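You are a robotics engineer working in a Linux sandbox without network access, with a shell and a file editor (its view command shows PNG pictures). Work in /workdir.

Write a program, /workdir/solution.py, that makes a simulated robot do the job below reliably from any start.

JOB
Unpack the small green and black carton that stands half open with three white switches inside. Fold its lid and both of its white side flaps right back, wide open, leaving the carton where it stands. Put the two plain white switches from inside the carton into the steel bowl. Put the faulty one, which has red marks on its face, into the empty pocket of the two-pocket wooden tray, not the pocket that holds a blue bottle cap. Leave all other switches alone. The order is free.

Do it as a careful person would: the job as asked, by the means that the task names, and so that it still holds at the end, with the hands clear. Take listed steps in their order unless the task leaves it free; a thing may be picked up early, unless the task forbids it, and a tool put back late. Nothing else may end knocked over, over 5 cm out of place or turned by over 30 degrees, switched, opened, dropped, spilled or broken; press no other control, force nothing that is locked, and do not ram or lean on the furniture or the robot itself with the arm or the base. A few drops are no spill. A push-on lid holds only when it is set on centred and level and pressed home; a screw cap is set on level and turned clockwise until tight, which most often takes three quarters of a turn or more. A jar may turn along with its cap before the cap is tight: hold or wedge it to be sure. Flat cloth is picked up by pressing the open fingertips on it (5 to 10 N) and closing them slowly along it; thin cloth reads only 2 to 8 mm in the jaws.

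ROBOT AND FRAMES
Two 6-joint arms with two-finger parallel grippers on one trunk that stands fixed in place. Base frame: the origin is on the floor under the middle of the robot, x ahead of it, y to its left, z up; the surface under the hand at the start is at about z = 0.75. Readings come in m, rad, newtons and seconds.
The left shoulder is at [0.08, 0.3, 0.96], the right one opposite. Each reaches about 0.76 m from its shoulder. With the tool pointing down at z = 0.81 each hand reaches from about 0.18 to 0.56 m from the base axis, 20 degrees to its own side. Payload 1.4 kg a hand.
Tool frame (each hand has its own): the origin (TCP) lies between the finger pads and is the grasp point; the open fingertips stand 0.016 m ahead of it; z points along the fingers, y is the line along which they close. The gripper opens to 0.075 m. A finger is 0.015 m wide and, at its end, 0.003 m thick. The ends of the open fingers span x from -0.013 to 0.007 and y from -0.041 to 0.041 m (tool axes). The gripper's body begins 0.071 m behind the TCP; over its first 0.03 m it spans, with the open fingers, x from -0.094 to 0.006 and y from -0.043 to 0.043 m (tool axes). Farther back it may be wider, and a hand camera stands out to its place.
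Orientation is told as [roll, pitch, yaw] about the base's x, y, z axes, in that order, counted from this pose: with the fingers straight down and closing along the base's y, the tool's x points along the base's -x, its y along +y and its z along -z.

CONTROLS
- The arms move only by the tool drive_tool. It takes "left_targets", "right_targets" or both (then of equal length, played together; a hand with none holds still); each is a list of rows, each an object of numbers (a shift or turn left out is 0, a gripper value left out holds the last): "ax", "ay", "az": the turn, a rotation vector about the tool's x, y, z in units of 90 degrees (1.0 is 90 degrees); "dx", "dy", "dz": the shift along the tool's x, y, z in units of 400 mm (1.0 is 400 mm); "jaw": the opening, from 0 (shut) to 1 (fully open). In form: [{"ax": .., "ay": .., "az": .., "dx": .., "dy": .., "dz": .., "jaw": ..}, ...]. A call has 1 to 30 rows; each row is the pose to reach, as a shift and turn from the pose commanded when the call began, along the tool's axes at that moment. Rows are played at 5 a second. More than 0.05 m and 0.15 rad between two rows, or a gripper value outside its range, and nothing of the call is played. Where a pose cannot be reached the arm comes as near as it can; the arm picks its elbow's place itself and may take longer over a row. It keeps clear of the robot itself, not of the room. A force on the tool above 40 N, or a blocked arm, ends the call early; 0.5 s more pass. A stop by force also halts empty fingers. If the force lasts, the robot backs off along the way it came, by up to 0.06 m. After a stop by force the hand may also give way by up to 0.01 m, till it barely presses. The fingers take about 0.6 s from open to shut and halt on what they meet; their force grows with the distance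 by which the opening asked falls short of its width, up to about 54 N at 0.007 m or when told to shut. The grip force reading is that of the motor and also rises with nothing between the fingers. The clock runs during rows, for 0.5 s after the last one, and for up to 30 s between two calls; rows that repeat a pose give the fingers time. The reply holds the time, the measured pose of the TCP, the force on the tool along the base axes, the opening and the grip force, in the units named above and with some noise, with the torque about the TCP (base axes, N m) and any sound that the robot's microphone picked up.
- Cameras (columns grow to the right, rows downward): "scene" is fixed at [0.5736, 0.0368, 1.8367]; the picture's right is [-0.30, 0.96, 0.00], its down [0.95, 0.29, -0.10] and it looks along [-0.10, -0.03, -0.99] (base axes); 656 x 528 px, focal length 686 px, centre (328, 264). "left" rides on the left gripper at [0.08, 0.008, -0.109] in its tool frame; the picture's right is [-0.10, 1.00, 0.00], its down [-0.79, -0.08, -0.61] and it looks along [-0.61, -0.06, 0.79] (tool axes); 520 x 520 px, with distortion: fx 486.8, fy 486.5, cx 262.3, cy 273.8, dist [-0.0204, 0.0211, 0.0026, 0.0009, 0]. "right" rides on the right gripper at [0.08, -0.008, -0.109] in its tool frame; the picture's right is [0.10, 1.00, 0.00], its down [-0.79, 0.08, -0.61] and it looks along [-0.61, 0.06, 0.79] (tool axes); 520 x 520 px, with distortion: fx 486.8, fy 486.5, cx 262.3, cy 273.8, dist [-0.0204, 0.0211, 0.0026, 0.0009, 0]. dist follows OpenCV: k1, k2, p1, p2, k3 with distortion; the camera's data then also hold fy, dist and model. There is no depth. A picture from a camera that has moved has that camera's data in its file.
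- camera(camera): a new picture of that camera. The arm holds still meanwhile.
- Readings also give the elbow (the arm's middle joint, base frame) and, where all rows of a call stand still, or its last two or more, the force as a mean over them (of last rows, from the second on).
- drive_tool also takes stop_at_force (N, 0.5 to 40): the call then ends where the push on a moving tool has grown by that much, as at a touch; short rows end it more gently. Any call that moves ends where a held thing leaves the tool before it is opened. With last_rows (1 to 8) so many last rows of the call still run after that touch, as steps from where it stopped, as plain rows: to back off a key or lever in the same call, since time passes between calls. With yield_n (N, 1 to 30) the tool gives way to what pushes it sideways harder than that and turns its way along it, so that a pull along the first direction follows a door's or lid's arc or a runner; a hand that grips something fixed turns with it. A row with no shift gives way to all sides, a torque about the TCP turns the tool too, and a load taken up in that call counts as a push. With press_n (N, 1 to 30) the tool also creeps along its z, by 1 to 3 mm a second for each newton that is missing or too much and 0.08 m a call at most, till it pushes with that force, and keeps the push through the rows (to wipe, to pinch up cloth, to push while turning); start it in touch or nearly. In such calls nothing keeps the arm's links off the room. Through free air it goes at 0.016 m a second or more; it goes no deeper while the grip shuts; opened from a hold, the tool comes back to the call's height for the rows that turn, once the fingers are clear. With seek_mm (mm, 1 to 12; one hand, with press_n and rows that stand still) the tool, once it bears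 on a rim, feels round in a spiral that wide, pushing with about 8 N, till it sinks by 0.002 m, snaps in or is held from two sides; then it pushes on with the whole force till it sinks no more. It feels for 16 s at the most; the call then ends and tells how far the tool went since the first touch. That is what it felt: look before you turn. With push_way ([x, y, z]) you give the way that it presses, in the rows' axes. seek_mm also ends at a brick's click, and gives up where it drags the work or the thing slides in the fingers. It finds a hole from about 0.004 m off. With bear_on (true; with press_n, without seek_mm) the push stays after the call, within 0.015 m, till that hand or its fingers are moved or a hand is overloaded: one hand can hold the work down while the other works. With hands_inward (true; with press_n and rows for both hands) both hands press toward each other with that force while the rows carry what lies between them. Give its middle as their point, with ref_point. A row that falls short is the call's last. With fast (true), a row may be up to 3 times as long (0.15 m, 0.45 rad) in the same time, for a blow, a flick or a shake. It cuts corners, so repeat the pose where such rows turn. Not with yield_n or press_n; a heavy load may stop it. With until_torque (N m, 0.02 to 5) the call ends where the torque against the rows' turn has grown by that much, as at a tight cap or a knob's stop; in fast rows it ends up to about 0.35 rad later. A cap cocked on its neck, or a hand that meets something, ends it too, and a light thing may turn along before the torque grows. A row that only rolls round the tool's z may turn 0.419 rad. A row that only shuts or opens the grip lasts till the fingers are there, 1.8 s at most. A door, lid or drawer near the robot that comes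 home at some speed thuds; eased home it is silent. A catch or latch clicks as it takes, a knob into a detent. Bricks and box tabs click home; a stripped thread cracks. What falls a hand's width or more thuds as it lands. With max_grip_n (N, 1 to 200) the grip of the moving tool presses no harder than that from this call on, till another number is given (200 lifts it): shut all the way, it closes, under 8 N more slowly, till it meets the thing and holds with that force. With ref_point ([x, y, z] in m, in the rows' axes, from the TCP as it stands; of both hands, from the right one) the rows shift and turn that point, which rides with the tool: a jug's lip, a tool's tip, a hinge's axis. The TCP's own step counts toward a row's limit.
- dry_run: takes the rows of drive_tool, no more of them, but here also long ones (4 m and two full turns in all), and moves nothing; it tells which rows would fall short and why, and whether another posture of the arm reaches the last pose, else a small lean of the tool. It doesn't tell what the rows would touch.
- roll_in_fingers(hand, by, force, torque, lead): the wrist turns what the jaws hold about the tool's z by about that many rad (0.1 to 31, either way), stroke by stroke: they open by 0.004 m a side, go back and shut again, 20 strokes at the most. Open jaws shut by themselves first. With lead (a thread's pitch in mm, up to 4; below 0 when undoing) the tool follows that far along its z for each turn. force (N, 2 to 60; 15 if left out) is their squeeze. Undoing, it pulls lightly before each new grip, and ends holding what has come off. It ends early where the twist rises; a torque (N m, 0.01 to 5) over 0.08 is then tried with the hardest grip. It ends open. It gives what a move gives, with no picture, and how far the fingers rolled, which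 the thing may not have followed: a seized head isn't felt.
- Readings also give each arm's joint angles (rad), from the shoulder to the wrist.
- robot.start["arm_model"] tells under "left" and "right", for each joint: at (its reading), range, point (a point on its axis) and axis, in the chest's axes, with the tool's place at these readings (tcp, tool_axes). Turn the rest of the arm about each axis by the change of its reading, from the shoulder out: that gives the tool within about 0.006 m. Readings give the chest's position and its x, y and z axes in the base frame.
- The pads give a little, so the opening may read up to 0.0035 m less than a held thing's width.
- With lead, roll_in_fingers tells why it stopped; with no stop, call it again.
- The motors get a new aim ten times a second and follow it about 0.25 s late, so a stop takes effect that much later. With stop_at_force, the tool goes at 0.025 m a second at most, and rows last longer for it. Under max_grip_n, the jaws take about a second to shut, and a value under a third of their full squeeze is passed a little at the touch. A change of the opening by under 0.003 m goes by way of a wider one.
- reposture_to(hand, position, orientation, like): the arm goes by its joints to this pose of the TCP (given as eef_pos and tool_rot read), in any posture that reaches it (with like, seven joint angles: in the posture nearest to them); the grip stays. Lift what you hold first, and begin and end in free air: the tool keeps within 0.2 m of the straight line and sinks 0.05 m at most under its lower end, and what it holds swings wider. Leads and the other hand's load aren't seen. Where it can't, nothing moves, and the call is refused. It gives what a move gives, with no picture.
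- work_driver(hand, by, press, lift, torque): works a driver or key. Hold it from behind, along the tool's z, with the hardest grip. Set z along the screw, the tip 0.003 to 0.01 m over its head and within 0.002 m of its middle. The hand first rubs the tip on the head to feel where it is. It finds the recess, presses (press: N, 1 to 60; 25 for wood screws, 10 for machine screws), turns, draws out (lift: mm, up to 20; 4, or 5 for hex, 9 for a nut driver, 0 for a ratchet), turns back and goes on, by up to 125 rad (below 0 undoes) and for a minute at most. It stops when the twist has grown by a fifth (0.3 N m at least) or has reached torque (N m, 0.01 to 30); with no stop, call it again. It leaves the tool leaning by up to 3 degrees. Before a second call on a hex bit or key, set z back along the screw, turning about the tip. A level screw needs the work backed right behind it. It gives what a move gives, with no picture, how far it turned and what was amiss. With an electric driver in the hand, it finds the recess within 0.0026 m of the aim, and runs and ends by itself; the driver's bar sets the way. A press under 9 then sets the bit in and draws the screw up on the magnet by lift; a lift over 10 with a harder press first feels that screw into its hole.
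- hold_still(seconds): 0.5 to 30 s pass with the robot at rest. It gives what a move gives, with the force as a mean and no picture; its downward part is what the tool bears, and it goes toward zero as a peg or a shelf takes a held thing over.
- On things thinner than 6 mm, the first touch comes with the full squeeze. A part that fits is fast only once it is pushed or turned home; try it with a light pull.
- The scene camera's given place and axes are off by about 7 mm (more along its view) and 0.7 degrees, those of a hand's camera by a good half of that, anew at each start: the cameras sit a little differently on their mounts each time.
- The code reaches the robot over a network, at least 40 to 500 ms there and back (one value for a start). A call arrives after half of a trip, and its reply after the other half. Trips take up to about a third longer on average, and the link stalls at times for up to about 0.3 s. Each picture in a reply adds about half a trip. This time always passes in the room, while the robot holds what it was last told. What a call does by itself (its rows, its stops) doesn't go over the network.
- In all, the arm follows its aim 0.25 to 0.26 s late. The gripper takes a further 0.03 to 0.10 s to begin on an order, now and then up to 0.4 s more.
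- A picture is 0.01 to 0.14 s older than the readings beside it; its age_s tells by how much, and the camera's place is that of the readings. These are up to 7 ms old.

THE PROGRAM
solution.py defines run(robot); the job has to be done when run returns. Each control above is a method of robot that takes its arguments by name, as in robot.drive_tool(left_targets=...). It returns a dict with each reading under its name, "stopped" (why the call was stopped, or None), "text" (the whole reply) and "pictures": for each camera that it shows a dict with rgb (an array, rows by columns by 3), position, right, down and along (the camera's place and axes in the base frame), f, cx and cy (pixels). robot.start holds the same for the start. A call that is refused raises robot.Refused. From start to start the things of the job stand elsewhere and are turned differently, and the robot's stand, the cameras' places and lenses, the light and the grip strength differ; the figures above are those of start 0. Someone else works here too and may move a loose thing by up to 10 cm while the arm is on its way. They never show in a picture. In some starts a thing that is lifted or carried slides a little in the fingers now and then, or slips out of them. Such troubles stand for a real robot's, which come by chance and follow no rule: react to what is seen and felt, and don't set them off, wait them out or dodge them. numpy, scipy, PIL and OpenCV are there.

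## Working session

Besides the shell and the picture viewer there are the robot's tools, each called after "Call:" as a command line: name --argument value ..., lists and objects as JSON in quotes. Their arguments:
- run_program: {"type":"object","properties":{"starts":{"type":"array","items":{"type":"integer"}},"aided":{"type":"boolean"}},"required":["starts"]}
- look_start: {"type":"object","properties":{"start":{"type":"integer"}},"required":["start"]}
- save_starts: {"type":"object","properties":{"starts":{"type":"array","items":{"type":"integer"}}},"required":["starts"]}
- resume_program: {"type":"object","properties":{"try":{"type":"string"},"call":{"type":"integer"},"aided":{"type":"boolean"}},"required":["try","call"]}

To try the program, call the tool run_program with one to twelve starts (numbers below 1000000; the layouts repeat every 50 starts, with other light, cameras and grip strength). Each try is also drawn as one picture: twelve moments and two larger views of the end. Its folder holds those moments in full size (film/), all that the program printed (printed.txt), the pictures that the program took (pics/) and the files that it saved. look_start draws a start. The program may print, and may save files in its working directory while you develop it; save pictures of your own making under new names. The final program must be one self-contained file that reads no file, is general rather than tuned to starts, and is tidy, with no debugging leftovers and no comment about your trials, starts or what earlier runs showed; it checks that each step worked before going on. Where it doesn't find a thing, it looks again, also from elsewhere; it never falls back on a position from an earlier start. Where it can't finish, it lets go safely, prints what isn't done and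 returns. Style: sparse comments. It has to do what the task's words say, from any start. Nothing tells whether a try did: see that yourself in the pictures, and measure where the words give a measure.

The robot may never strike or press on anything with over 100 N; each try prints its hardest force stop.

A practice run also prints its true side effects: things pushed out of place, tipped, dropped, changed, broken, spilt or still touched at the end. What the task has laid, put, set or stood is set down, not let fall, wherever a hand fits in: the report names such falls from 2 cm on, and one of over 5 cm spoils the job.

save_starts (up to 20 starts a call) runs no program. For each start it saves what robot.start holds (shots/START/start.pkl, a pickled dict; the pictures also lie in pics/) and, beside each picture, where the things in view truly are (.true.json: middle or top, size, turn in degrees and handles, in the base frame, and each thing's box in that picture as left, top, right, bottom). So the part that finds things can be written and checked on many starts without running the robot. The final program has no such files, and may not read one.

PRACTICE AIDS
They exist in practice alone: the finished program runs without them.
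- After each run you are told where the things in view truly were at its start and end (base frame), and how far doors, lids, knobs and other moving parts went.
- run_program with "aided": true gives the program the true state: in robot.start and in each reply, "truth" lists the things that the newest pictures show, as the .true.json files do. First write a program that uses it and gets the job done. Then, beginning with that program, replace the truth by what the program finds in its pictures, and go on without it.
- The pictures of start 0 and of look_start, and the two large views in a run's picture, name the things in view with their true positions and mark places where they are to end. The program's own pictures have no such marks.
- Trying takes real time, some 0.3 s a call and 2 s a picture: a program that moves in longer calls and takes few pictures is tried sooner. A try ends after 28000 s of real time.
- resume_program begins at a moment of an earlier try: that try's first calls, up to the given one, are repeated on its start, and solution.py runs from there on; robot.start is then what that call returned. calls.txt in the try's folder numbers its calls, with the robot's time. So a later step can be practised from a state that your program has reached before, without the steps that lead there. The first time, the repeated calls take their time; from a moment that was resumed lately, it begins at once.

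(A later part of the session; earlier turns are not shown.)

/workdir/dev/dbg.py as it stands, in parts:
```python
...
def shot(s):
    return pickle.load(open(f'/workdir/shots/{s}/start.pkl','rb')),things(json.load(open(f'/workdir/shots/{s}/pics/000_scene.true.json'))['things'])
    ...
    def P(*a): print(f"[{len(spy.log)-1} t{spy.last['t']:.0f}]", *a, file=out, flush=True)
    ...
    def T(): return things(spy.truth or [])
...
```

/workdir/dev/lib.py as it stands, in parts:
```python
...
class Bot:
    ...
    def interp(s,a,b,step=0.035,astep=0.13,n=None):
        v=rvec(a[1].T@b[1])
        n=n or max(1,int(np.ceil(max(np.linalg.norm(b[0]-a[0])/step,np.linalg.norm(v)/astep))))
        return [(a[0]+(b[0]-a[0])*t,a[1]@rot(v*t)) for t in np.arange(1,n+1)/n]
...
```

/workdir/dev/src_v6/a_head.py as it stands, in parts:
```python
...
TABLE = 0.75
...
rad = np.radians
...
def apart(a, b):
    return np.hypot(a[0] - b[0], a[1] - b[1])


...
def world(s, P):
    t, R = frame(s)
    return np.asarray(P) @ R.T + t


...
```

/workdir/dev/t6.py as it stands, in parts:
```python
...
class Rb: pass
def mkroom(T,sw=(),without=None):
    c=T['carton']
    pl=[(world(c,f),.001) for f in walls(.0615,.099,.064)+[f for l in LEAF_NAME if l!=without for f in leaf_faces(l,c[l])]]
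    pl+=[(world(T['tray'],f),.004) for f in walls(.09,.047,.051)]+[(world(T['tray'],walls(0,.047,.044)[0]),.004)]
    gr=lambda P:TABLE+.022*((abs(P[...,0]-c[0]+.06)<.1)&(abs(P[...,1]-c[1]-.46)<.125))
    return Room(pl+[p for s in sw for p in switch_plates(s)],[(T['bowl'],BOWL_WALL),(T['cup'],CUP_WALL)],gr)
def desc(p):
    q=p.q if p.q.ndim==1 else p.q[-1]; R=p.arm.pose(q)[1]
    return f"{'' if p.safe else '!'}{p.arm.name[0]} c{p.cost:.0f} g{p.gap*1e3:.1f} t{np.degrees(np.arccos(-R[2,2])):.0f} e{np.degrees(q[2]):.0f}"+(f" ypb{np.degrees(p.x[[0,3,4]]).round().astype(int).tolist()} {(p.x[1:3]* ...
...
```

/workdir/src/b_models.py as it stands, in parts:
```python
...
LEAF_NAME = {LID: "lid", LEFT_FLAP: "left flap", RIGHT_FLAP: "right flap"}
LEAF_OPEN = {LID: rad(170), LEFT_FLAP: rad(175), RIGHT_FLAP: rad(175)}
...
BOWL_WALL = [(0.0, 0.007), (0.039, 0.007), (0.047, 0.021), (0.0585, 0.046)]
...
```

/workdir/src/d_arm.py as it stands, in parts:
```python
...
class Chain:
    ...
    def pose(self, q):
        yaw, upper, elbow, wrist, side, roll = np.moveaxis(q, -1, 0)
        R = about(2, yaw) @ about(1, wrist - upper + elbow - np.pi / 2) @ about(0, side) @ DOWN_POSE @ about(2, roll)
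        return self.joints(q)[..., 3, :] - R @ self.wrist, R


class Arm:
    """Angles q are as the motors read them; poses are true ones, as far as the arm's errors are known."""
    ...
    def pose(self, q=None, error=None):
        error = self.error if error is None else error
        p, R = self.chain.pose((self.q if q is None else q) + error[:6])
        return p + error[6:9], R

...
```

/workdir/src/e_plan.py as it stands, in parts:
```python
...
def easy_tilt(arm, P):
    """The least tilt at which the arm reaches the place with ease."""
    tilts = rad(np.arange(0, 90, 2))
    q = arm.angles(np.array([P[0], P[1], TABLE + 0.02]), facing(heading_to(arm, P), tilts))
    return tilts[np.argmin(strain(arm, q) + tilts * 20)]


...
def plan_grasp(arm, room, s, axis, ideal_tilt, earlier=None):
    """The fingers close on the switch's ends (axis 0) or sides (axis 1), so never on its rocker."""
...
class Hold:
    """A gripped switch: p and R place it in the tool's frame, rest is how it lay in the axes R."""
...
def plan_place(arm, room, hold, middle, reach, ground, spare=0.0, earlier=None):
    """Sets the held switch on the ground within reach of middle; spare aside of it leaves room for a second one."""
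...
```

View /workdir/runs/034_start445/film.png

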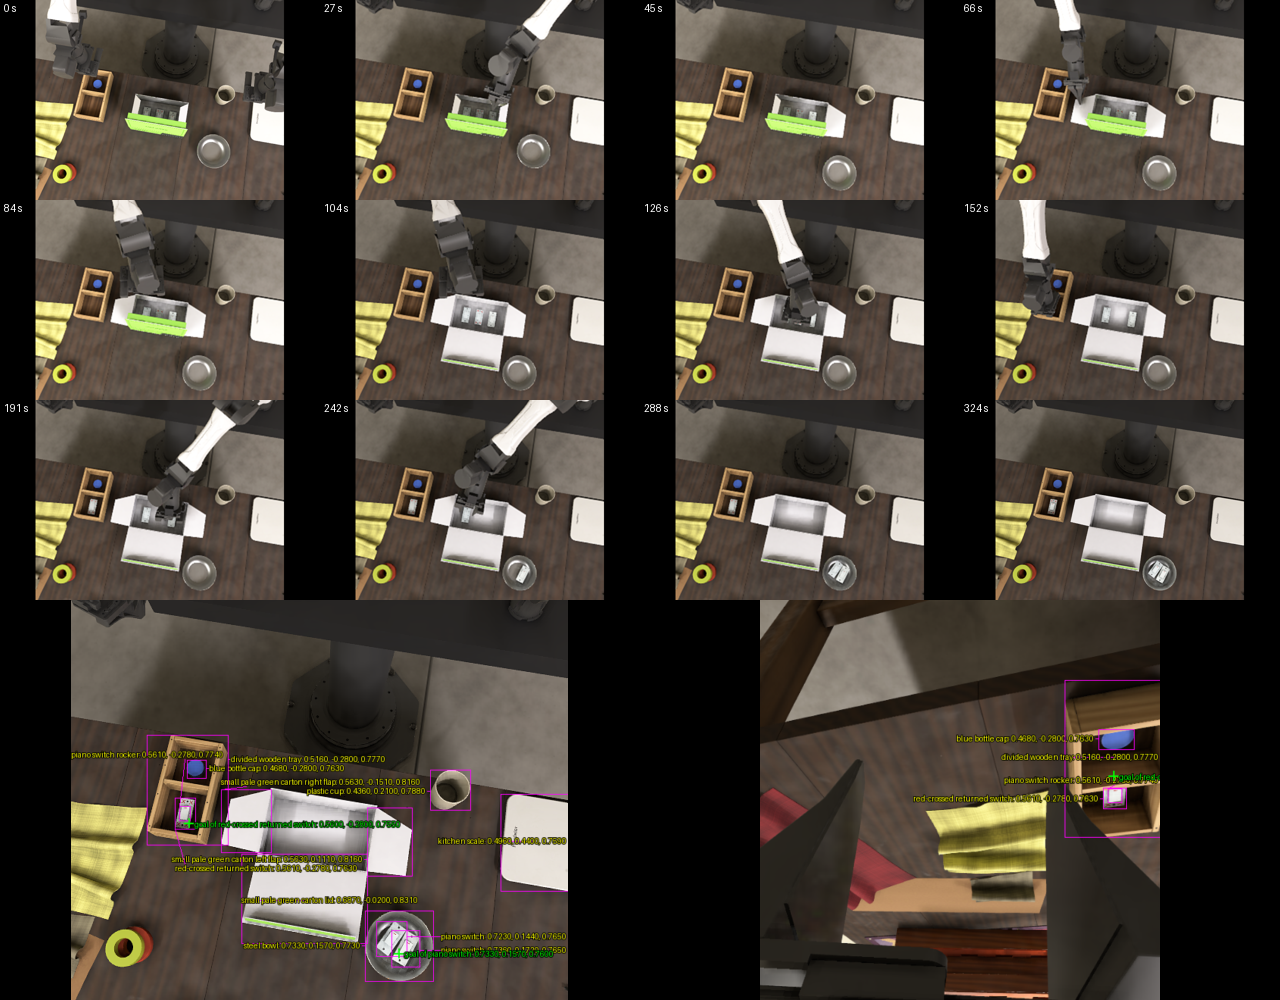

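```bash
cd /workdir && cat dev/t18.py; sed -n 1,40p dev/dbg.py; cat dev/moves.py | head -30
```

```text
"""Grasp plans for randomly moved switches."""
import sys,time,glob; sys.path.insert(0,'dev')
from t6 import *
rng=np.random.default_rng(int(sys.argv[1]))
def poly(s): return (rect(.029,.0135,0)@about(2,s[2]).T+[s[0],s[1],0])
for k in range(int(sys.argv[2])):
    n=rng.integers(50); d,T=shot(n); rb=Rb(); rb.start=d; L,Rr=Arm(rb,'left'),Arm(rb,'right'); c=T['carton']; c[3:]=[LEAF_OPEN[l] for l in LEAF_NAME]
    T.setdefault('cup',np.r_[c[:2]+[-.12,.23],0]); T.setdefault('tray',np.r_[c[:2]+[-.04,-.26],0]); T['tray'][2]=0
    ys=[[0,.05,-.05],[.05,-.05],[.05,-.05],[-.05]][rng.integers(4)]
    sw=[np.array([c[0],c[1]+y,0,.7605,0,0]) for y in ys]
    while True:
        a,r=rng.uniform(0,6.28),rng.uniform(.03,.1); s=sw[0]+[r*np.cos(a),r*np.sin(a),rad(rng.uniform(-10,10)),0,0,0]
        P=poly(s)-[c[0],c[1],0]; wall=min(.0605-abs(P[:,0]).max(),.098-abs(P[:,1]).max())
        E=np.concatenate([span(poly(s)[i-1],poly(s)[i],12) for i in range(4)])
        nb=min([np.maximum(abs(E[:,0]-o[0])-.029,abs(E[:,1]-o[1])-.0135).min() for o in sw[1:]]+[1])
        if wall>.003 and nb>.003: break
    sw[0]=s; o=[f'{n} {len(sw)} rel {((s-c)[:2]*1e3).round()} wall {wall*1e3:.0f} nb {min(nb*1e3,99):.0f}']
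    for i,w in enumerate(sw):
        ps=[plan_grasp(a,mkroom(T,[x for x in sw if x is not w]),w,ax,rad(32)) for a in (L,Rr) for ax in (0,1)]
        b=min(ps,key=lambda p:p.cost); o+=[f'ax{b.axis} '+desc(b)+f' as{b.x[4]*1e3:.0f} ln{np.degrees(b.x[1]):.0f}']
    print(*o,sep=' | ',flush=True)
import numpy as np, cv2, pickle, json
def draw(view, marks, scale=1, box=None):
    im = cv2.resize((view.rgb * (0.6 + 0.4 * view.free[..., None])).astype('u1'), None, fx=scale, fy=scale, interpolation=cv2.INTER_CUBIC)
    for m in marks:
        for uv, h in zip(m.uv, m.hit):
            cv2.circle(im, tuple(np.round(((uv + .5) * scale - .5) * 8).astype(int)), 9, (0, 120, 255) if h > 0.5 else (255, 0, 0), -1, cv2.LINE_AA, 3)
    return im
def sheet(ims, cols, name):
    h = max(i.shape[0] for i in ims); w = max(i.shape[1] for i in ims)
    W = np.zeros((h * ((len(ims) + cols - 1) // cols), w * cols, 3), 'u1')
    for k, i in enumerate(ims): W[k // cols * h:k // cols * h + i.shape[0], k % cols * w:k % cols * w + i.shape[1]] = i
    cv2.imwrite(name, W[:, :, ::-1])
def things(T):
    g=lambda n:[t for t in T if t['name']==n]; o={}
    try:
        lid=g('small pale green carton lid')[0]; fl=g('small pale green carton left flap')[0]; fr=g('small pale green carton right flap')[0]
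        a,b=np.array(fl['pivot']),np.array(fr['pivot']); yaw=np.arctan2(-(a-b)[0],(a-b)[1]); c=(a+b)/2
        o['carton']=np.array([c[0],c[1],yaw,*np.radians([lid['now'],fl['now'],fr['now']])])
    except IndexError: pass
    for k,n in (('bowl','steel bowl'),('cup','plastic cup')):
        if g(n): o[k]=np.array([*g(n)[0]['centre'][:2],0])
    if g('divided wooden tray'): t=g('divided wooden tray')[0]; o['tray']=np.array([*t['centre'][:2],np.radians((t['yaw']+360)%360-180)])
    o['sw']=[t for t in T if t['name'] in('piano switch','red-crossed returned switch')]
    return o
def shot(s):
    return pickle.load(open(f'/workdir/shots/{s}/start.pkl','rb')),things(json.load(open(f'/workdir/shots/{s}/pics/000_scene.true.json'))['things'])
def install(G, spy, out, images='dbg'):
    import os; os.makedirs(images, exist_ok=True)
    def P(*a): print(f"[{len(spy.log)-1} t{spy.last['t']:.0f}]", *a, file=out, flush=True)
    def mm(x): return (np.array(x) * 1e3).round(1).tolist()
    def dg(x): return np.degrees(x).round(1).tolist()
    def T(): return things(spy.truth or [])
    def sws(): return [(t['name'][:3], t['centre'], t.get('yaw'), t.get('tilt')) for t in T()['sw']]
    def save(view, marks, tag): cv2.imwrite(f'{images}/{len(spy.log)-1:03}_{tag}.jpg', draw(view, marks)[:, :, ::-1], [1, 92])
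    def note(job, kind, *a):
        if kind == 'align':
            arm, view, name, fit, s = a; t = T().get(name)
            P('align', arm.name, name, f'sc {fit.score:.2f} n {len(fit.marks.uv)} |z| {np.linalg.norm(fit.x):.1f} moved', mm((s - job.things[name])[:2]), 'ang', dg(s[2:]), 'true', dg(t[2:]) if t is not None else '')
            save(view, [fit.marks], name)
        elif kind == 'track':
"""Switch places (carton frame, mm) seen by the scene camera that differ from the three usual ones."""
import re,glob,ast,numpy as np
for f in sorted(glob.glob('/workdir/runs/*/notes.txt')):
    t=open(f).read()
    if 'drop hook' in t or 'switches [' not in t: continue
    rows=[]
    for l in t.splitlines():
        m=re.search(r'switches (\[.*?\)\]) \[',l)
        if m:
            try: rows.append([r for r in ast.literal_eval(m.group(1)) if r[0]*r[1]>.6])
            except Exception: pass
    if not rows or len(rows[0])!=3 or not isinstance(rows[0][0][2],list): continue
    c=np.mean([r[2][:2] for r in rows[0]],0); seen=[np.array(r[2][:2])-c for r in rows[0]]; out=[]
    for row in rows[1:]:
        for r in row:
            p=np.array(r[2][:2])-c
            if min(np.linalg.norm(p-s) for s in seen)>6 and not(abs(p[0]+115)<20 and abs(p[1]-50)<20):
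                seen.append(p); r=(*r[:3],np.atleast_1d(r[3])); a=np.radians(r[3][0]); hx=29*abs(np.cos(a))+13.5*abs(np.sin(a)); hy=29*abs(np.sin(a))+13.5*abs(np.cos(a))
                out.append(f'at {p.round().astype(int).tolist()} yaw {(r[3][0]+90)%180-90:.0f} wall gaps {60.5-abs(p[0])-hx:.0f},{98-abs(p[1])-hy:.0f} others {[(np.array(o[2][:2])-c).round().astype(int).tolist() for o in row if o is not r]}')
    if out: print(f.split('/')[-2],*out,sep='  ')
```

```bash
cd /workdir && cat dev/t6.py
```

```text
import sys,time,glob; sys.path.insert(0,'dev')
from dbg import *
for f in sorted(glob.glob('src/[a-e]_*.py')): exec(open(f).read())
class Rb: pass
def mkroom(T,sw=(),without=None):
    c=T['carton']
    pl=[(world(c,f),.001) for f in walls(.0615,.099,.064)+[f for l in LEAF_NAME if l!=without for f in leaf_faces(l,c[l])]]
    pl+=[(world(T['tray'],f),.004) for f in walls(.09,.047,.051)]+[(world(T['tray'],walls(0,.047,.044)[0]),.004)]
    gr=lambda P:TABLE+.022*((abs(P[...,0]-c[0]+.06)<.1)&(abs(P[...,1]-c[1]-.46)<.125))
    return Room(pl+[p for s in sw for p in switch_plates(s)],[(T['bowl'],BOWL_WALL),(T['cup'],CUP_WALL)],gr)
def desc(p):
    q=p.q if p.q.ndim==1 else p.q[-1]; R=p.arm.pose(q)[1]
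    return f"{'' if p.safe else '!'}{p.arm.name[0]} c{p.cost:.0f} g{p.gap*1e3:.1f} t{np.degrees(np.arccos(-R[2,2])):.0f} e{np.degrees(q[2]):.0f}"+(f" ypb{np.degrees(p.x[[0,3,4]]).round().astype(int).tolist()} {(p.x[1:3]*1e3).round().astype(int).tolist()} s{p.x[6]:.1f} f{p.fall*1e3:.0f}" if hasattr(p,'fall') else '')
if __name__=='__main__':
  mode=sys.argv[1]
  for s in map(int,sys.argv[2:]):
    d,T=shot(s); rb=Rb(); rb.start=d; L,Rr=Arm(rb,'left'),Arm(rb,'right'); c=T['carton']; t0=time.time()
    T.setdefault('cup',np.r_[c[:2]+[-.12,.23],0]); T.setdefault('tray',np.r_[c[:2]+[-.04,-.26],0]); T['tray'][2]=0
    o=[f'{s} {c[:2].round(2)} b{(T["bowl"]-c[:3])[:2].round(2)}']
    for leaf,arms in ((LEFT_FLAP,[L]),(RIGHT_FLAP,[Rr]),(LID,[L,Rr])):
        if 'p' in mode: o+=[desc(plan_push(a,mkroom(T,without=leaf),c,leaf,.002)) for a in arms]
        c[leaf]=LEAF_OPEN[leaf]
    sw=[np.array([c[0],c[1]+y,0,.7605,0,0]) for y in (.05,0,-.05)]
    if 'g' in mode:
        o+=[desc(plan_grasp(a,mkroom(T,[sw[j] for j in k]),sw[i],1,rad(30))) for a,i,k in ((Rr,1,(0,2)),(L,0,(2,)),(L,2,()),(Rr,2,()))]
    if 't' in mode:
        g=plan_grasp(Rr,mkroom(T,sw[::2]),sw[1],1,rad(25)); h=Hold(sw[1],g,*Rr.pose(g.q),.0257,True); P=world(T['tray'],[POCKET,0,0])
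        o+=[desc(g),desc(plan_place(Rr,mkroom(T),h,P,.01,lambda P:0*P[...,0]+.755))]
    if 'b' in mode:
        B=world(T['bowl'],[0,0,0]); tl=np.clip(easy_tilt(L,B),rad(25),rad(48)); 
        gr=lambda P:TABLE+np.interp(np.linalg.norm(P[...,:2]-B[:2],axis=-1),*np.array(BOWL_WALL).T,right=.1)
        done=[]
        for w,rest in ((sw[0],sw[2:]),(sw[2],[])):
            g=plan_grasp(L,mkroom(T,rest),w,1,tl)
            if g.gap<.004 or g.cost>15: w=np.array([c[0]-.113,c[1]+.05,0,.7585,0,0]); g=plan_grasp(L,mkroom(T),w,1,tl); o+=['relay']
            h=Hold(w,g,*L.pose(g.q),.0257,False)
            p=plan_place(L,mkroom(T,done),h,B,.028,gr,0 if done else .019); o+=[desc(p)]; done.append(p.lie)
    print(*o,f'{time.time()-t0:.0f}s',sep=' | ',flush=True)
```

```bash
cd /workdir && cat > dev/t30.py <<'E'
"""Place plans for randomly moved bowls."""
import sys,time,glob; sys.path.insert(0,'dev')
from t6 import *
R2=np.random.default_rng(int(sys.argv[1]))
def boxgap(b,mid,h): return np.linalg.norm(np.maximum(np.abs(b[:2]-mid)-h,0))
for k in range(int(sys.argv[2])):
    n=R2.integers(50); d,T=shot(n); rb=Rb(); rb.start=d; L=Arm(rb,'left'); c=T['carton']; c[3:]=[LEAF_OPEN[l] for l in LEAF_NAME]
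    T.setdefault('cup',np.r_[c[:2]+[-.12,.23],0]); T.setdefault('tray',np.r_[c[:2]+[-.04,-.26],0]); T['tray'][2]=0
    while True:
        a,r=R2.uniform(0,6.28),R2.uniform(.04,.1); b=T['bowl']+[r*np.cos(a),r*np.sin(a),0]
        if boxgap(b,c[:2],[.0625,.1])>.07 and apart(b,T['cup'])>.1 and boxgap(b,c[:2]+[-.06,.46],[.08,.11])>.07: break
    T['bowl']=b; sw=[np.array([c[0],c[1]+y,0,.7605,0,0]) for y in (.05,0,-.05)]
    o=[f'{n} b{b[:2].round(3)} rel{((b-c[:3])[:2]*1e3).round()} reach {apart(b,L.chain.base):.3f}']
    B=world(T['bowl'],[0,0,0]); tl=np.clip(easy_tilt(L,B),rad(27),rad(48)); 
    gr=lambda P:TABLE+np.interp(np.linalg.norm(P[...,:2]-B[:2],axis=-1),*np.array(BOWL_WALL).T,right=.1)
    done=[]
    for w,rest in ((sw[0],sw[2:]),(sw[2],[])):
        g=plan_grasp(L,mkroom(T,rest),w,1,tl)
        if g.gap<.004 or g.cost>15: w=np.array([c[0]-.113,c[1]+.05,0,.7585,0,0]); g=plan_grasp(L,mkroom(T),w,1,tl); o+=['relay']
        h=Hold(w,g,*L.pose(g.q),.0257,False)
        p=plan_place(L,mkroom(T,done),h,B,.028,gr,0 if done else .019); o+=[desc(p)]; done.append(p.lie)
    print(*o,sep=' | ',flush=True)
E
export OMP_NUM_THREADS=1 OPENBLAS_NUM_THREADS=1; (timeout 560 python3 dev/t30.py 1 60 > /tmp/a.txt 2>&1 & timeout 560 python3 dev/t30.py 2 60 > /tmp/b.txt 2>&1; wait); cat /tmp/a.txt /tmp/b.txt > /tmp/c.txt; wc -l /tmp/c.txt; python3 - <<'E'
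import re
for l in open('/tmp/c.txt'):
    f=[int(x) for x in re.findall(r' f(-?\d+)',l)]; g=[float(x) for x in re.findall(r' g(-?[\d.]+)',l)]
    if '!' in l or max(f)>19 or min(g)<4: print(re.sub(r'ypb\[.*?\] \[.*?\] ','',l.strip()))
E
```

```text
120 /tmp/c.txt
23 b[0.798 0.163] rel[183. 183.] reach 0.751 | l c43 g0.6 t65 e26 s0.5 f15 | l c40 g1.8 t70 e24 s0.0 f20
23 b[0.693 0.154] rel[ 78. 174.] reach 0.650 | l c13 g3.0 t49 e33 s0.3 f10 | l c21 g4.0 t49 e31 s1.0 f20
23 b[0.827 0.166] rel[212. 186.] reach 0.779 | l c66 g0.5 t72 e23 s0.9 f20 | l c84 g2.1 t72 e21 s0.1 f30
```

Call:
run_program --starts '[448,449,458,473,456,479,453,471,489,463,452,459]'

```text
start 448: the program ran to its end; ended at 290 s after 123 calls; force stops 0; side effects: none; picture: runs/035_start448/film.png
truly, at the start (base frame, m): small pale green carton lid middle [0.604, 0.03, 0.885], turned to 86.1 degrees (shut 0.0, open 170.0); small pale green carton left flap middle [0.555, 0.115, 0.842], turned to 64.9 degrees (shut 0.0, open 175.0); small pale green carton right flap middle [0.555, -0.055, 0.842], turned to 64.9 degrees (shut 0.0, open 175.0); red-crossed returned switch middle [0.548, 0.03, 0.76], turned 180.0 degrees; divided wooden tray near part top [0.552, -0.23, 0.755], turned -180.0 degrees; piano switch middle [0.548, 0.08, 0.76], turned 180.0 degrees; steel bowl middle [0.638, 0.245, 0.773], turned 162.0 degrees; piano switch middle [0.548, -0.02, 0.76], turned 180.0 degrees; plastic cup middle [0.428, 0.26, 0.788], turned -180.0 degrees; blue bottle cap middle [0.46, -0.23, 0.763], turned -180.0 degrees; divided wooden tray middle [0.508, -0.23, 0.777], turned -180.0 degrees; yellow duster middle [0.575, -0.404, 0.757], its own corners [[0.681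, -0.328, 0.751], [0.46, -0.31, 0.753], [0.469, -0.486, 0.751], [0.653, -0.504, 0.751]], 67% lying open; kitchen scale middle [0.488, 0.49, 0.759], turned 180.0 degrees; piano switch rocker middle [0.548, 0.08, 0.771], turned to 0.0 degrees (shut 0.0, open 10.0); kitchen scale tare button middle [0.433, 0.576, 0.769], slid to -0.0 (shut 0.0, open 0.002); piano switch rocker middle [0.548, 0.03, 0.771], turned to 0.0 degrees (shut 0.0, open 10.0)
truly, at the end (base frame, m): small pale green carton lid middle [0.679, 0.03, 0.829], turned to 170.0 degrees (shut 0.0, open 170.0); small pale green carton left flap middle [0.555, 0.161, 0.816], turned to 174.3 degrees (shut 0.0, open 175.0); small pale green carton right flap middle [0.555, -0.101, 0.816], turned to 174.8 degrees (shut 0.0, open 175.0); red-crossed returned switch middle [0.554, -0.231, 0.763], turned -175.0 degrees; divided wooden tray near part top [0.552, -0.23, 0.755], turned -180.0 degrees; piano switch middle [0.644, 0.265, 0.765], turned 159.0 degrees; steel bowl middle [0.638, 0.245, 0.773], turned 162.0 degrees; piano switch middle [0.626, 0.23, 0.765], turned 161.0 degrees; plastic cup middle [0.428, 0.26, 0.788], turned -180.0 degrees; kitchen scale tare button middle [0.433, 0.576, 0.769], slid to -0.0 (shut 0.0, open 0.002); kitchen scale middle [0.488, 0.49, 0.759], turned 180.0 degrees; blue bottle cap middle [0.46, -0.23, 0.763], turned -180.0 degrees; divided wooden tray middle [0.508, -0.23, 0.777], turned -180.0 degrees; yellow duster middle [0.575, -0.404, 0.757], its own corners [[0.681, -0.328, 0.751], [0.46, -0.31, 0.753], [0.469, -0.486, 0.751], [0.653, -0.504, 0.751]], 67% lying open; piano switch rocker middle [0.554, -0.231, 0.774], turned to 0.0 degrees (shut 0.0, open 10.0)
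truly, parts that move: small pale green carton lid turns from 0 (shut) to 170 (open) degrees: 86.1 at the start, 86.1 to 170 on the way, 170 at the end; small pale green carton left flap turns from 0 (shut) to 175 (open) degrees: 64.9 at the start, 64.9 to 174.3 on the way, 174.3 at the end; small pale green carton right flap turns from 0 (shut) to 175 (open) degrees: 64.9 at the start, 64.9 to 174.8 on the way, 174.8 at the end; piano switch rocker turns from 0 (shut) to 10 (open) degrees: 0 at the start, 0 to 0 on the way, 0 at the end; kitchen scale tare button slides from 0 (shut) to 2 (open) mm: -0 at the start, -0 to -0 on the way, -0 at the end; piano switch rocker turns from 0 (shut) to 10 (open) degrees: 0 at the start, 0 to 0 on the way, 0 at the end; piano switch rocker turns from 0 (shut) to 10 (open) degrees: 0 at the start, 0 to 0 on the way, 0 at the end; piano switch rocker turns from 0 (shut) to 10 (open) degrees: 0 at the start, 0 to 0 on the way, 0 at the end
Done.
cpu 54

start 449: the program ran to its end; ended at 305 s after 124 calls; force stops 0; side effects: none; picture: runs/035_start449/film.png
truly, at the start (base frame, m): small pale green carton lid middle [0.569, -0.07, 0.885], turned to 86.1 degrees (shut 0.0, open 170.0); small pale green carton left flap middle [0.52, 0.015, 0.842], turned to 64.9 degrees (shut 0.0, open 175.0); small pale green carton right flap middle [0.52, -0.155, 0.842], turned to 64.9 degrees (shut 0.0, open 175.0); red-crossed returned switch middle [0.513, -0.07, 0.76], turned 180.0 degrees; divided wooden tray near part top [0.517, -0.33, 0.755], turned -180.0 degrees; piano switch middle [0.513, -0.02, 0.76], turned 180.0 degrees; steel bowl middle [0.636, 0.207, 0.773], turned -151.0 degrees;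 piano switch middle [0.513, -0.12, 0.76], turned 180.0 degrees; blue bottle cap middle [0.425, -0.33, 0.763], turned -180.0 degrees; divided wooden tray middle [0.473, -0.33, 0.777], turned -180.0 degrees; kitchen scale middle [0.453, 0.39, 0.759], turned 180.0 degrees; plastic cup middle [0.393, 0.16, 0.788], turned -180.0 degrees; kitchen scale tare button middle [0.398, 0.476, 0.769], slid to -0.0 (shut 0.0, open 0.002); piano switch rocker middle [0.513, -0.12, 0.771], turned to 0.0 degrees (shut 0.0, open 10.0); piano switch rocker middle [0.513, -0.07, 0.771], turned to 0.0 degrees (shut 0.0, open 10.0); small pale green carton middle [0.513, -0.07, 0.782], turned -90.0 degrees
truly, at the end (base frame, m): small pale green carton lid middle [0.644, -0.07, 0.829], turned to 170.0 degrees (shut 0.0, open 170.0); small pale green carton left flap middle [0.52, 0.061, 0.816], turned to 173.7 degrees (shut 0.0, open 175.0); small pale green carton right flap middle [0.52, -0.201, 0.816], turned to 175.0 degrees (shut 0.0, open 175.0); red-crossed returned switch middle [0.519, -0.332, 0.763], turned 175.0 degrees; divided wooden tray near part top [0.517, -0.33, 0.755], turned 180.0 degrees; piano switch middle [0.632, 0.19, 0.765], turned 159.0 degrees; steel bowl middle [0.637, 0.208, 0.773], turned -153.0 degrees; piano switch middle [0.637, 0.229, 0.765], turned 174.0 degrees; kitchen scale tare button middle [0.398, 0.476, 0.769], slid to -0.0 (shut 0.0, open 0.002); blue bottle cap middle [0.425, -0.33, 0.763], turned 180.0 degrees; kitchen scale middle [0.453, 0.39, 0.759], turned 180.0 degrees; divided wooden tray middle [0.473, -0.33, 0.777], turned 180.0 degrees; piano switch rocker middle [0.519, -0.332, 0.774], turned to 0.0 degrees (shut 0.0, open 10.0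); plastic cup middle [0.393, 0.16, 0.788], turned -180.0 degrees; yellow duster middle [0.625, -0.504, 0.757], its own corners [[0.731, -0.428, 0.751], [0.51, -0.41, 0.753], [0.519, -0.586, 0.751], [0.703, -0.604, 0.751]], 67% lying open
truly, parts that move: small pale green carton lid turns from 0 (shut) to 170 (open) degrees: 86.1 at the start, 86.1 to 170 on the way, 170 at the end; small pale green carton left flap turns from 0 (shut) to 175 (open) degrees: 64.9 at the start, 64.9 to 173.7 on the way, 173.7 at the end; small pale green carton right flap turns from 0 (shut) to 175 (open) degrees: 64.9 at the start, 64.9 to 175 on the way, 175 at the end; kitchen scale tare button slides from 0 (shut) to 2 (open) mm: -0 at the start, -0 to -0 on the way, -0 at the end; piano switch rocker turns from 0 (shut) to 10 (open) degrees: 0 at the start, 0 to 0 on the way, 0 at the end; piano switch rocker turns from 0 (shut) to 10 (open) degrees: 0 at the start, 0 to 0 on the way, 0 at the end; piano switch rocker turns from 0 (shut) to 10 (open) degrees: 0 at the start, 0 to 0 on the way, 0 at the end; piano switch rocker turns from 0 (shut) to 10 (open) degrees: 0 at the start, 0 to 0 on the way, 0 at the end
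Done.
cpu 53

start 458: the program ran to its end; ended at 356 s after 126 calls; force stops 0; side effects: none; picture: runs/035_start458/film.png
truly, at the start (base frame, m): small pale green carton lid middle [0.683, -0.02, 0.885], turned to 86.1 degrees (shut 0.0, open 170.0); small pale green carton left flap middle [0.634, 0.065, 0.842], turned to 64.9 degrees (shut 0.0, open 175.0); small pale green carton right flap middle [0.634, -0.105, 0.842], turned to 64.9 degrees (shut 0.0, open 175.0); red-crossed returned switch middle [0.627, -0.02, 0.76], turned 180.0 degrees; divided wooden tray near part top [0.631, -0.28, 0.755], turned -180.0 degrees; piano switch middle [0.627, 0.03, 0.76], turned 180.0 degrees; steel bowl middle [0.779, 0.209, 0.773], turned 59.0 degrees; piano switch middle [0.627, -0.07, 0.76], turned 180.0 degrees; plastic cup middle [0.507, 0.21, 0.788], turned -180.0 degrees; blue bottle cap middle [0.539, -0.28, 0.763], turned -180.0 degrees; divided wooden tray middle [0.587, -0.28, 0.777], turned -180.0 degrees; kitchen scale middle [0.567, 0.44, 0.759], turned 180.0 degrees; yellow duster middle [0.625, -0.454, 0.757], its own corners [[0.731, -0.378, 0.751], [0.51, -0.36, 0.753], [0.519, -0.536, 0.751], [0.703, -0.554, 0.751]], 67% lying open; piano switch rocker middle [0.627, -0.07, 0.771], turned to 0.0 degrees (shut 0.0, open 10.0); piano switch rocker middle [0.627, 0.03, 0.771], turned to 0.0 degrees (shut 0.0, open 10.0); small pale green carton middle [0.627, -0.02, 0.782], turned -90.0 degrees
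truly, at the end (base frame, m): small pale green carton lid middle [0.758, -0.021, 0.829], turned to 170.0 degrees (shut 0.0, open 170.0); small pale green carton left flap middle [0.635, 0.112, 0.816], turned to 174.9 degrees (shut 0.0, open 175.0); small pale green carton right flap middle [0.634, -0.151, 0.816], turned to 174.1 degrees (shut 0.0, open 175.0); red-crossed returned switch middle [0.631, -0.283, 0.763], turned 173.0 degrees; divided wooden tray near part top [0.631, -0.28, 0.755], turned -180.0 degrees; piano switch middle [0.772, 0.193, 0.765], turned -178.0 degrees; steel bowl middle [0.774, 0.213, 0.773], turned 62.0 degrees; piano switch middle [0.77, 0.228, 0.765], turned -169.0 degrees; plastic cup middle [0.507, 0.21, 0.788], turned -180.0 degrees; blue bottle cap middle [0.539, -0.28, 0.763], turned -180.0 degrees; kitchen scale middle [0.567, 0.44, 0.759], turned 180.0 degrees; divided wooden tray middle [0.587, -0.28, 0.777], turned -180.0 degrees; yellow duster middle [0.625, -0.454, 0.757], its own corners [[0.731, -0.378, 0.751], [0.51, -0.36, 0.753], [0.519, -0.536, 0.751], [0.703, -0.554, 0.751]], 67% lying open; piano switch rocker middle [0.631, -0.283, 0.774], turned to 0.0 degrees (shut 0.0, open 10.0)
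truly, parts that move: small pale green carton lid turns from 0 (shut) to 170 (open) degrees: 86.1 at the start, 86.1 to 170 on the way, 170 at the end; small pale green carton left flap turns from 0 (shut) to 175 (open) degrees: 64.9 at the start, 64.9 to 174.9 on the way, 174.9 at the end; small pale green carton right flap turns from 0 (shut) to 175 (open) degrees: 64.9 at the start, 64.9 to 174.1 on the way, 174.1 at the end; piano switch rocker turns from 0 (shut) to 10 (open) degrees: 0 at the start, 0 to 0 on the way, 0 at the end; piano switch rocker turns from 0 (shut) to 10 (open) degrees: 0 at the start, 0 to 0 on the way, 0 at the end; piano switch rocker turns from 0 (shut) to 10 (open) degrees: 0 at the start, 0 to 0 on the way, 0 at the end; piano switch rocker turns from 0 (shut) to 10 (open) degrees: 0 at the start, 0 to 0 on the way, 0 at the end; piano switch rocker turns from 0 (shut) to 10 (open) degrees: 0 at the start, 0 to 0 on the way, 0 at the end
Done.
cpu 53

start 473: the program ran to its end; ended at 313 s after 125 calls; force stops 0; side effects: none; picture: runs/035_start473/film.png
truly, at the start (base frame, m): small pale green carton lid middle [0.671, -0.02, 0.885], turned to 86.1 degrees (shut 0.0, open 170.0); small pale green carton left flap middle [0.622, 0.065, 0.842], turned to 64.9 degrees (shut 0.0, open 175.0); small pale green carton right flap middle [0.622, -0.105, 0.842], turned to 64.9 degrees (shut 0.0, open 175.0); red-crossed returned switch middle [0.615, -0.02, 0.76], turned 180.0 degrees; divided wooden tray near part top [0.619, -0.28, 0.755], turned -180.0 degrees; piano switch middle [0.615, 0.03, 0.76], turned 180.0 degrees; steel bowl middle [0.752, 0.178, 0.773], turned 113.0 degrees; piano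 switch middle [0.615, -0.07, 0.76], turned 180.0 degrees; plastic cup middle [0.495, 0.21, 0.788], turned -180.0 degrees; blue bottle cap middle [0.527, -0.28, 0.763], turned -180.0 degrees; divided wooden tray middle [0.575, -0.28, 0.777], turned -180.0 degrees; kitchen scale middle [0.555, 0.44, 0.759], turned 180.0 degrees; kitchen scale tare button middle [0.5, 0.526, 0.769], slid to -0.0 (shut 0.0, open 0.002); yellow duster middle [0.625, -0.454, 0.757], its own corners [[0.731, -0.378, 0.751], [0.51, -0.36, 0.753], [0.519, -0.536, 0.751], [0.703, -0.554, 0.751]], 67% lying open; piano switch rocker middle [0.615, -0.07, 0.771], turned to 0.0 degrees (shut 0.0, open 10.0); piano switch rocker middle [0.615, 0.03, 0.771], turned to 0.0 degrees (shut 0.0, open 10.0)
truly, at the end (base frame, m): small pale green carton lid middle [0.745, -0.02, 0.831], turned to 168.7 degrees (shut 0.0, open 170.0); small pale green carton left flap middle [0.622, 0.111, 0.816], turned to 174.2 degrees (shut 0.0, open 175.0); small pale green carton right flap middle [0.622, -0.151, 0.816], turned to 174.1 degrees (shut 0.0, open 175.0); red-crossed returned switch middle [0.623, -0.278, 0.763], turned -179.0 degrees; divided wooden tray near part top [0.619, -0.28, 0.755], turned 180.0 degrees; piano switch middle [0.746, 0.16, 0.765], turned 153.0 degrees; steel bowl middle [0.751, 0.179, 0.773], turned 112.0 degrees; piano switch middle [0.749, 0.196, 0.765], turned 174.0 degrees; kitchen scale tare button middle [0.5, 0.526, 0.769], slid to -0.0 (shut 0.0, open 0.002); blue bottle cap middle [0.527, -0.28, 0.763], turned 180.0 degrees; plastic cup middle [0.495, 0.21, 0.788], turned -180.0 degrees; kitchen scale middle [0.555, 0.44, 0.759], turned 180.0 degrees; divided wooden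 tray middle [0.575, -0.28, 0.777], turned 180.0 degrees; yellow duster middle [0.625, -0.454, 0.757], its own corners [[0.731, -0.378, 0.751], [0.51, -0.36, 0.753], [0.519, -0.536, 0.751], [0.703, -0.554, 0.751]], 67% lying open; piano switch rocker middle [0.623, -0.278, 0.774], turned to 0.0 degrees (shut 0.0, open 10.0)
truly, parts that move: small pale green carton lid turns from 0 (shut) to 170 (open) degrees: 86.1 at the start, 86.1 to 168.7 on the way, 168.7 at the end; small pale green carton left flap turns from 0 (shut) to 175 (open) degrees: 64.9 at the start, 64.9 to 174.2 on the way, 174.2 at the end; small pale green carton right flap turns from 0 (shut) to 175 (open) degrees: 64.9 at the start, 64.9 to 174.1 on the way, 174.1 at the end; kitchen scale tare button slides from 0 (shut) to 2 (open) mm: -0 at the start, -0 to -0 on the way, -0 at the end; piano switch rocker turns from 0 (shut) to 10 (open) degrees: 0 at the start, 0 to 0 on the way, 0 at the end; piano switch rocker turns from 0 (shut) to 10 (open) degrees: 0 at the start, 0 to 0 on the way, 0 at the end; piano switch rocker turns from 0 (shut) to 10 (open) degrees: 0 at the start, 0 to 0 on the way, -0 at the end; piano switch rocker turns from 0 (shut) to 10 (open) degrees: 0 at the start, 0 to 0 on the way, 0 at the end
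Done.
cpu 56

start 456: the program ran to its end; ended at 303 s after 129 calls; force stops 0; side effects: none; picture: runs/035_start456/film.png
truly, at the start (base frame, m): small pale green carton lid middle [0.667, 0.03, 0.885], turned to 86.1 degrees (shut 0.0, open 170.0); small pale green carton left flap middle [0.618, 0.115, 0.842], turned to 64.9 degrees (shut 0.0, open 175.0); small pale green carton right flap middle [0.618, -0.055, 0.842], turned to 64.9 degrees (shut 0.0, open 175.0); red-crossed returned switch middle [0.611, 0.03, 0.76], turned 180.0 degrees; divided wooden tray near part top [0.615, -0.23, 0.755], turned -180.0 degrees; piano switch middle [0.611, 0.08, 0.76], turned 180.0 degrees; steel bowl middle [0.753, 0.241, 0.773], turned -166.0 degrees; piano switch middle [0.611, -0.02, 0.76], turned 180.0 degrees; plastic cup middle [0.491, 0.26, 0.788], turned -180.0 degrees; blue bottle cap middle [0.523, -0.23, 0.763], turned -180.0 degrees; divided wooden tray middle [0.571, -0.23, 0.777], turned -180.0 degrees; yellow duster middle [0.625, -0.404, 0.757], its own corners [[0.731, -0.328, 0.751], [0.51, -0.31, 0.753], [0.519, -0.486, 0.751], [0.703, -0.504, 0.751]], 67% lying open; kitchen scale middle [0.551, 0.49, 0.759], turned 180.0 degrees; piano switch rocker middle [0.611, 0.08, 0.771], turned to 0.0 degrees (shut 0.0, open 10.0); piano switch rocker middle [0.611, 0.03, 0.771], turned to 0.0 degrees (shut 0.0, open 10.0); small pale green carton middle [0.611, 0.03, 0.782], turned -90.0 degrees
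truly, at the end (base frame, m): small pale green carton lid middle [0.742, 0.03, 0.829], turned to 170.0 degrees (shut 0.0, open 170.0); small pale green carton left flap middle [0.618, 0.161, 0.816], turned to 175.0 degrees (shut 0.0, open 175.0); small pale green carton right flap middle [0.618, -0.101, 0.816], turned to 175.0 degrees (shut 0.0, open 175.0); red-crossed returned switch middle [0.618, -0.232, 0.763], turned -176.0 degrees; divided wooden tray near part top [0.615, -0.23, 0.755], turned 180.0 degrees; piano switch middle [0.751, 0.264, 0.765], turned 173.0 degrees; steel bowl middle [0.747, 0.244, 0.773], turned -164.0 degrees; piano switch middle [0.742, 0.226, 0.765], turned 164.0 degrees; plastic cup middle [0.491, 0.26, 0.788], turned -180.0 degrees; kitchen scale middle [0.551, 0.49, 0.759], turned 180.0 degrees; blue bottle cap middle [0.523, -0.23, 0.763], turned 180.0 degrees; divided wooden tray middle [0.571, -0.23, 0.777], turned 180.0 degrees; yellow duster middle [0.625, -0.404, 0.757], its own corners [[0.731, -0.328, 0.751], [0.51, -0.31, 0.753], [0.519, -0.486, 0.751], [0.703, -0.504, 0.751]], 67% lying open; piano switch rocker middle [0.618, -0.232, 0.774], turned to 0.0 degrees (shut 0.0, open 10.0)
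truly, parts that move: small pale green carton lid turns from 0 (shut) to 170 (open) degrees: 86.1 at the start, 86.1 to 170 on the way, 170 at the end; small pale green carton left flap turns from 0 (shut) to 175 (open) degrees: 64.9 at the start, 64.9 to 175 on the way, 175 at the end; small pale green carton right flap turns from 0 (shut) to 175 (open) degrees: 64.9 at the start, 64.9 to 175 on the way, 175 at the end; piano switch rocker turns from 0 (shut) to 10 (open) degrees: 0 at the start, 0 to 0 on the way, 0 at the end; piano switch rocker turns from 0 (shut) to 10 (open) degrees: 0 at the start, 0 to 0 on the way, 0 at the end; piano switch rocker turns from 0 (shut) to 10 (open) degrees: 0 at the start, 0 to 0 on the way, 0 at the end; piano switch rocker turns from 0 (shut) to 10 (open) degrees: 0 at the start, 0 to 0 on the way, 0 at the end; amber battery catch turns from 0 (shut) to 12 (open) degrees: -0 at the start, -0 to -0 on the way, -0 at the end
Done.
cpu 58

start 479: the program ran to its end; ended at 342 s after 149 calls; force stops 0; side effects: none; picture: runs/035_start479/film.png
truly, at the start (base frame, m): small pale green carton lid middle [0.668, -0.07, 0.885], turned to 86.1 degrees (shut 0.0, open 170.0); small pale green carton left flap middle [0.619, 0.015, 0.842], turned to 64.9 degrees (shut 0.0, open 175.0); small pale green carton right flap middle [0.619, -0.155, 0.842], turned to 64.9 degrees (shut 0.0, open 175.0); red-crossed returned switch middle [0.612, -0.07, 0.76], turned 180.0 degrees; divided wooden tray near part top [0.616, -0.33, 0.755], turned -180.0 degrees; piano switch middle [0.612, -0.02, 0.76], turned 180.0 degrees; steel bowl middle [0.73, 0.233, 0.773], turned 118.0 degrees; piano switch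 middle [0.612, -0.12, 0.76], turned 180.0 degrees; blue bottle cap middle [0.524, -0.33, 0.763], turned -180.0 degrees; plastic cup middle [0.492, 0.16, 0.788], turned -180.0 degrees; divided wooden tray middle [0.572, -0.33, 0.777], turned -180.0 degrees; kitchen scale middle [0.552, 0.39, 0.759], turned 180.0 degrees; kitchen scale tare button middle [0.497, 0.476, 0.769], slid to -0.0 (shut 0.0, open 0.002); piano switch rocker middle [0.612, -0.12, 0.771], turned to 0.0 degrees (shut 0.0, open 10.0); yellow duster middle [0.625, -0.504, 0.757], its own corners [[0.731, -0.428, 0.751], [0.51, -0.41, 0.753], [0.519, -0.586, 0.751], [0.703, -0.604, 0.751]], 67% lying open; piano switch rocker middle [0.612, -0.07, 0.771], turned to 0.0 degrees (shut 0.0, open 10.0)
truly, at the end (base frame, m): small pale green carton lid middle [0.743, -0.07, 0.829], turned to 170.0 degrees (shut 0.0, open 170.0); small pale green carton left flap middle [0.619, 0.061, 0.816], turned to 175.0 degrees (shut 0.0, open 175.0); small pale green carton right flap middle [0.619, -0.201, 0.816], turned to 175.0 degrees (shut 0.0, open 175.0); red-crossed returned switch middle [0.619, -0.33, 0.763], turned 175.0 degrees; divided wooden tray near part top [0.616, -0.33, 0.755], turned -180.0 degrees; piano switch middle [0.723, 0.216, 0.765], turned 167.0 degrees; steel bowl middle [0.73, 0.233, 0.773], turned 118.0 degrees; piano switch middle [0.733, 0.247, 0.767], turned -178.0 degrees; kitchen scale tare button middle [0.497, 0.476, 0.769], slid to -0.0 (shut 0.0, open 0.002); blue bottle cap middle [0.524, -0.33, 0.763], turned -180.0 degrees; kitchen scale middle [0.552, 0.39, 0.759], turned 180.0 degrees; divided wooden tray middle [0.572, -0.33, 0.777], turned -180.0 degrees; plastic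 cup middle [0.492, 0.16, 0.788], turned -180.0 degrees; piano switch rocker middle [0.619, -0.33, 0.774], turned to 0.0 degrees (shut 0.0, open 10.0); yellow duster middle [0.625, -0.504, 0.757], its own corners [[0.731, -0.428, 0.751], [0.51, -0.41, 0.753], [0.519, -0.586, 0.751], [0.703, -0.604, 0.751]], 67% lying open
truly, parts that move: small pale green carton lid turns from 0 (shut) to 170 (open) degrees: 86.1 at the start, 86.1 to 170 on the way, 170 at the end; small pale green carton left flap turns from 0 (shut) to 175 (open) degrees: 64.9 at the start, 64.9 to 175 on the way, 175 at the end; small pale green carton right flap turns from 0 (shut) to 175 (open) degrees: 64.9 at the start, 64.9 to 175 on the way, 175 at the end; kitchen scale tare button slides from 0 (shut) to 2 (open) mm: -0 at the start, -0 to -0 on the way, -0 at the end; piano switch rocker turns from 0 (shut) to 10 (open) degrees: 0 at the start, 0 to 0 on the way, 0 at the end; piano switch rocker turns from 0 (shut) to 10 (open) degrees: 0 at the start, 0 to 0 on the way, 0 at the end; piano switch rocker turns from 0 (shut) to 10 (open) degrees: 0 at the start, 0 to 0 on the way, 0 at the end; piano switch rocker turns from 0 (shut) to 10 (open) degrees: 0 at the start, 0 to 0 on the way, 0 at the end
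Done.
cpu 64

start 453: the program ran to its end; ended at 386 s after 169 calls; force stops 0; side effects: none; picture: runs/035_start453/film.png
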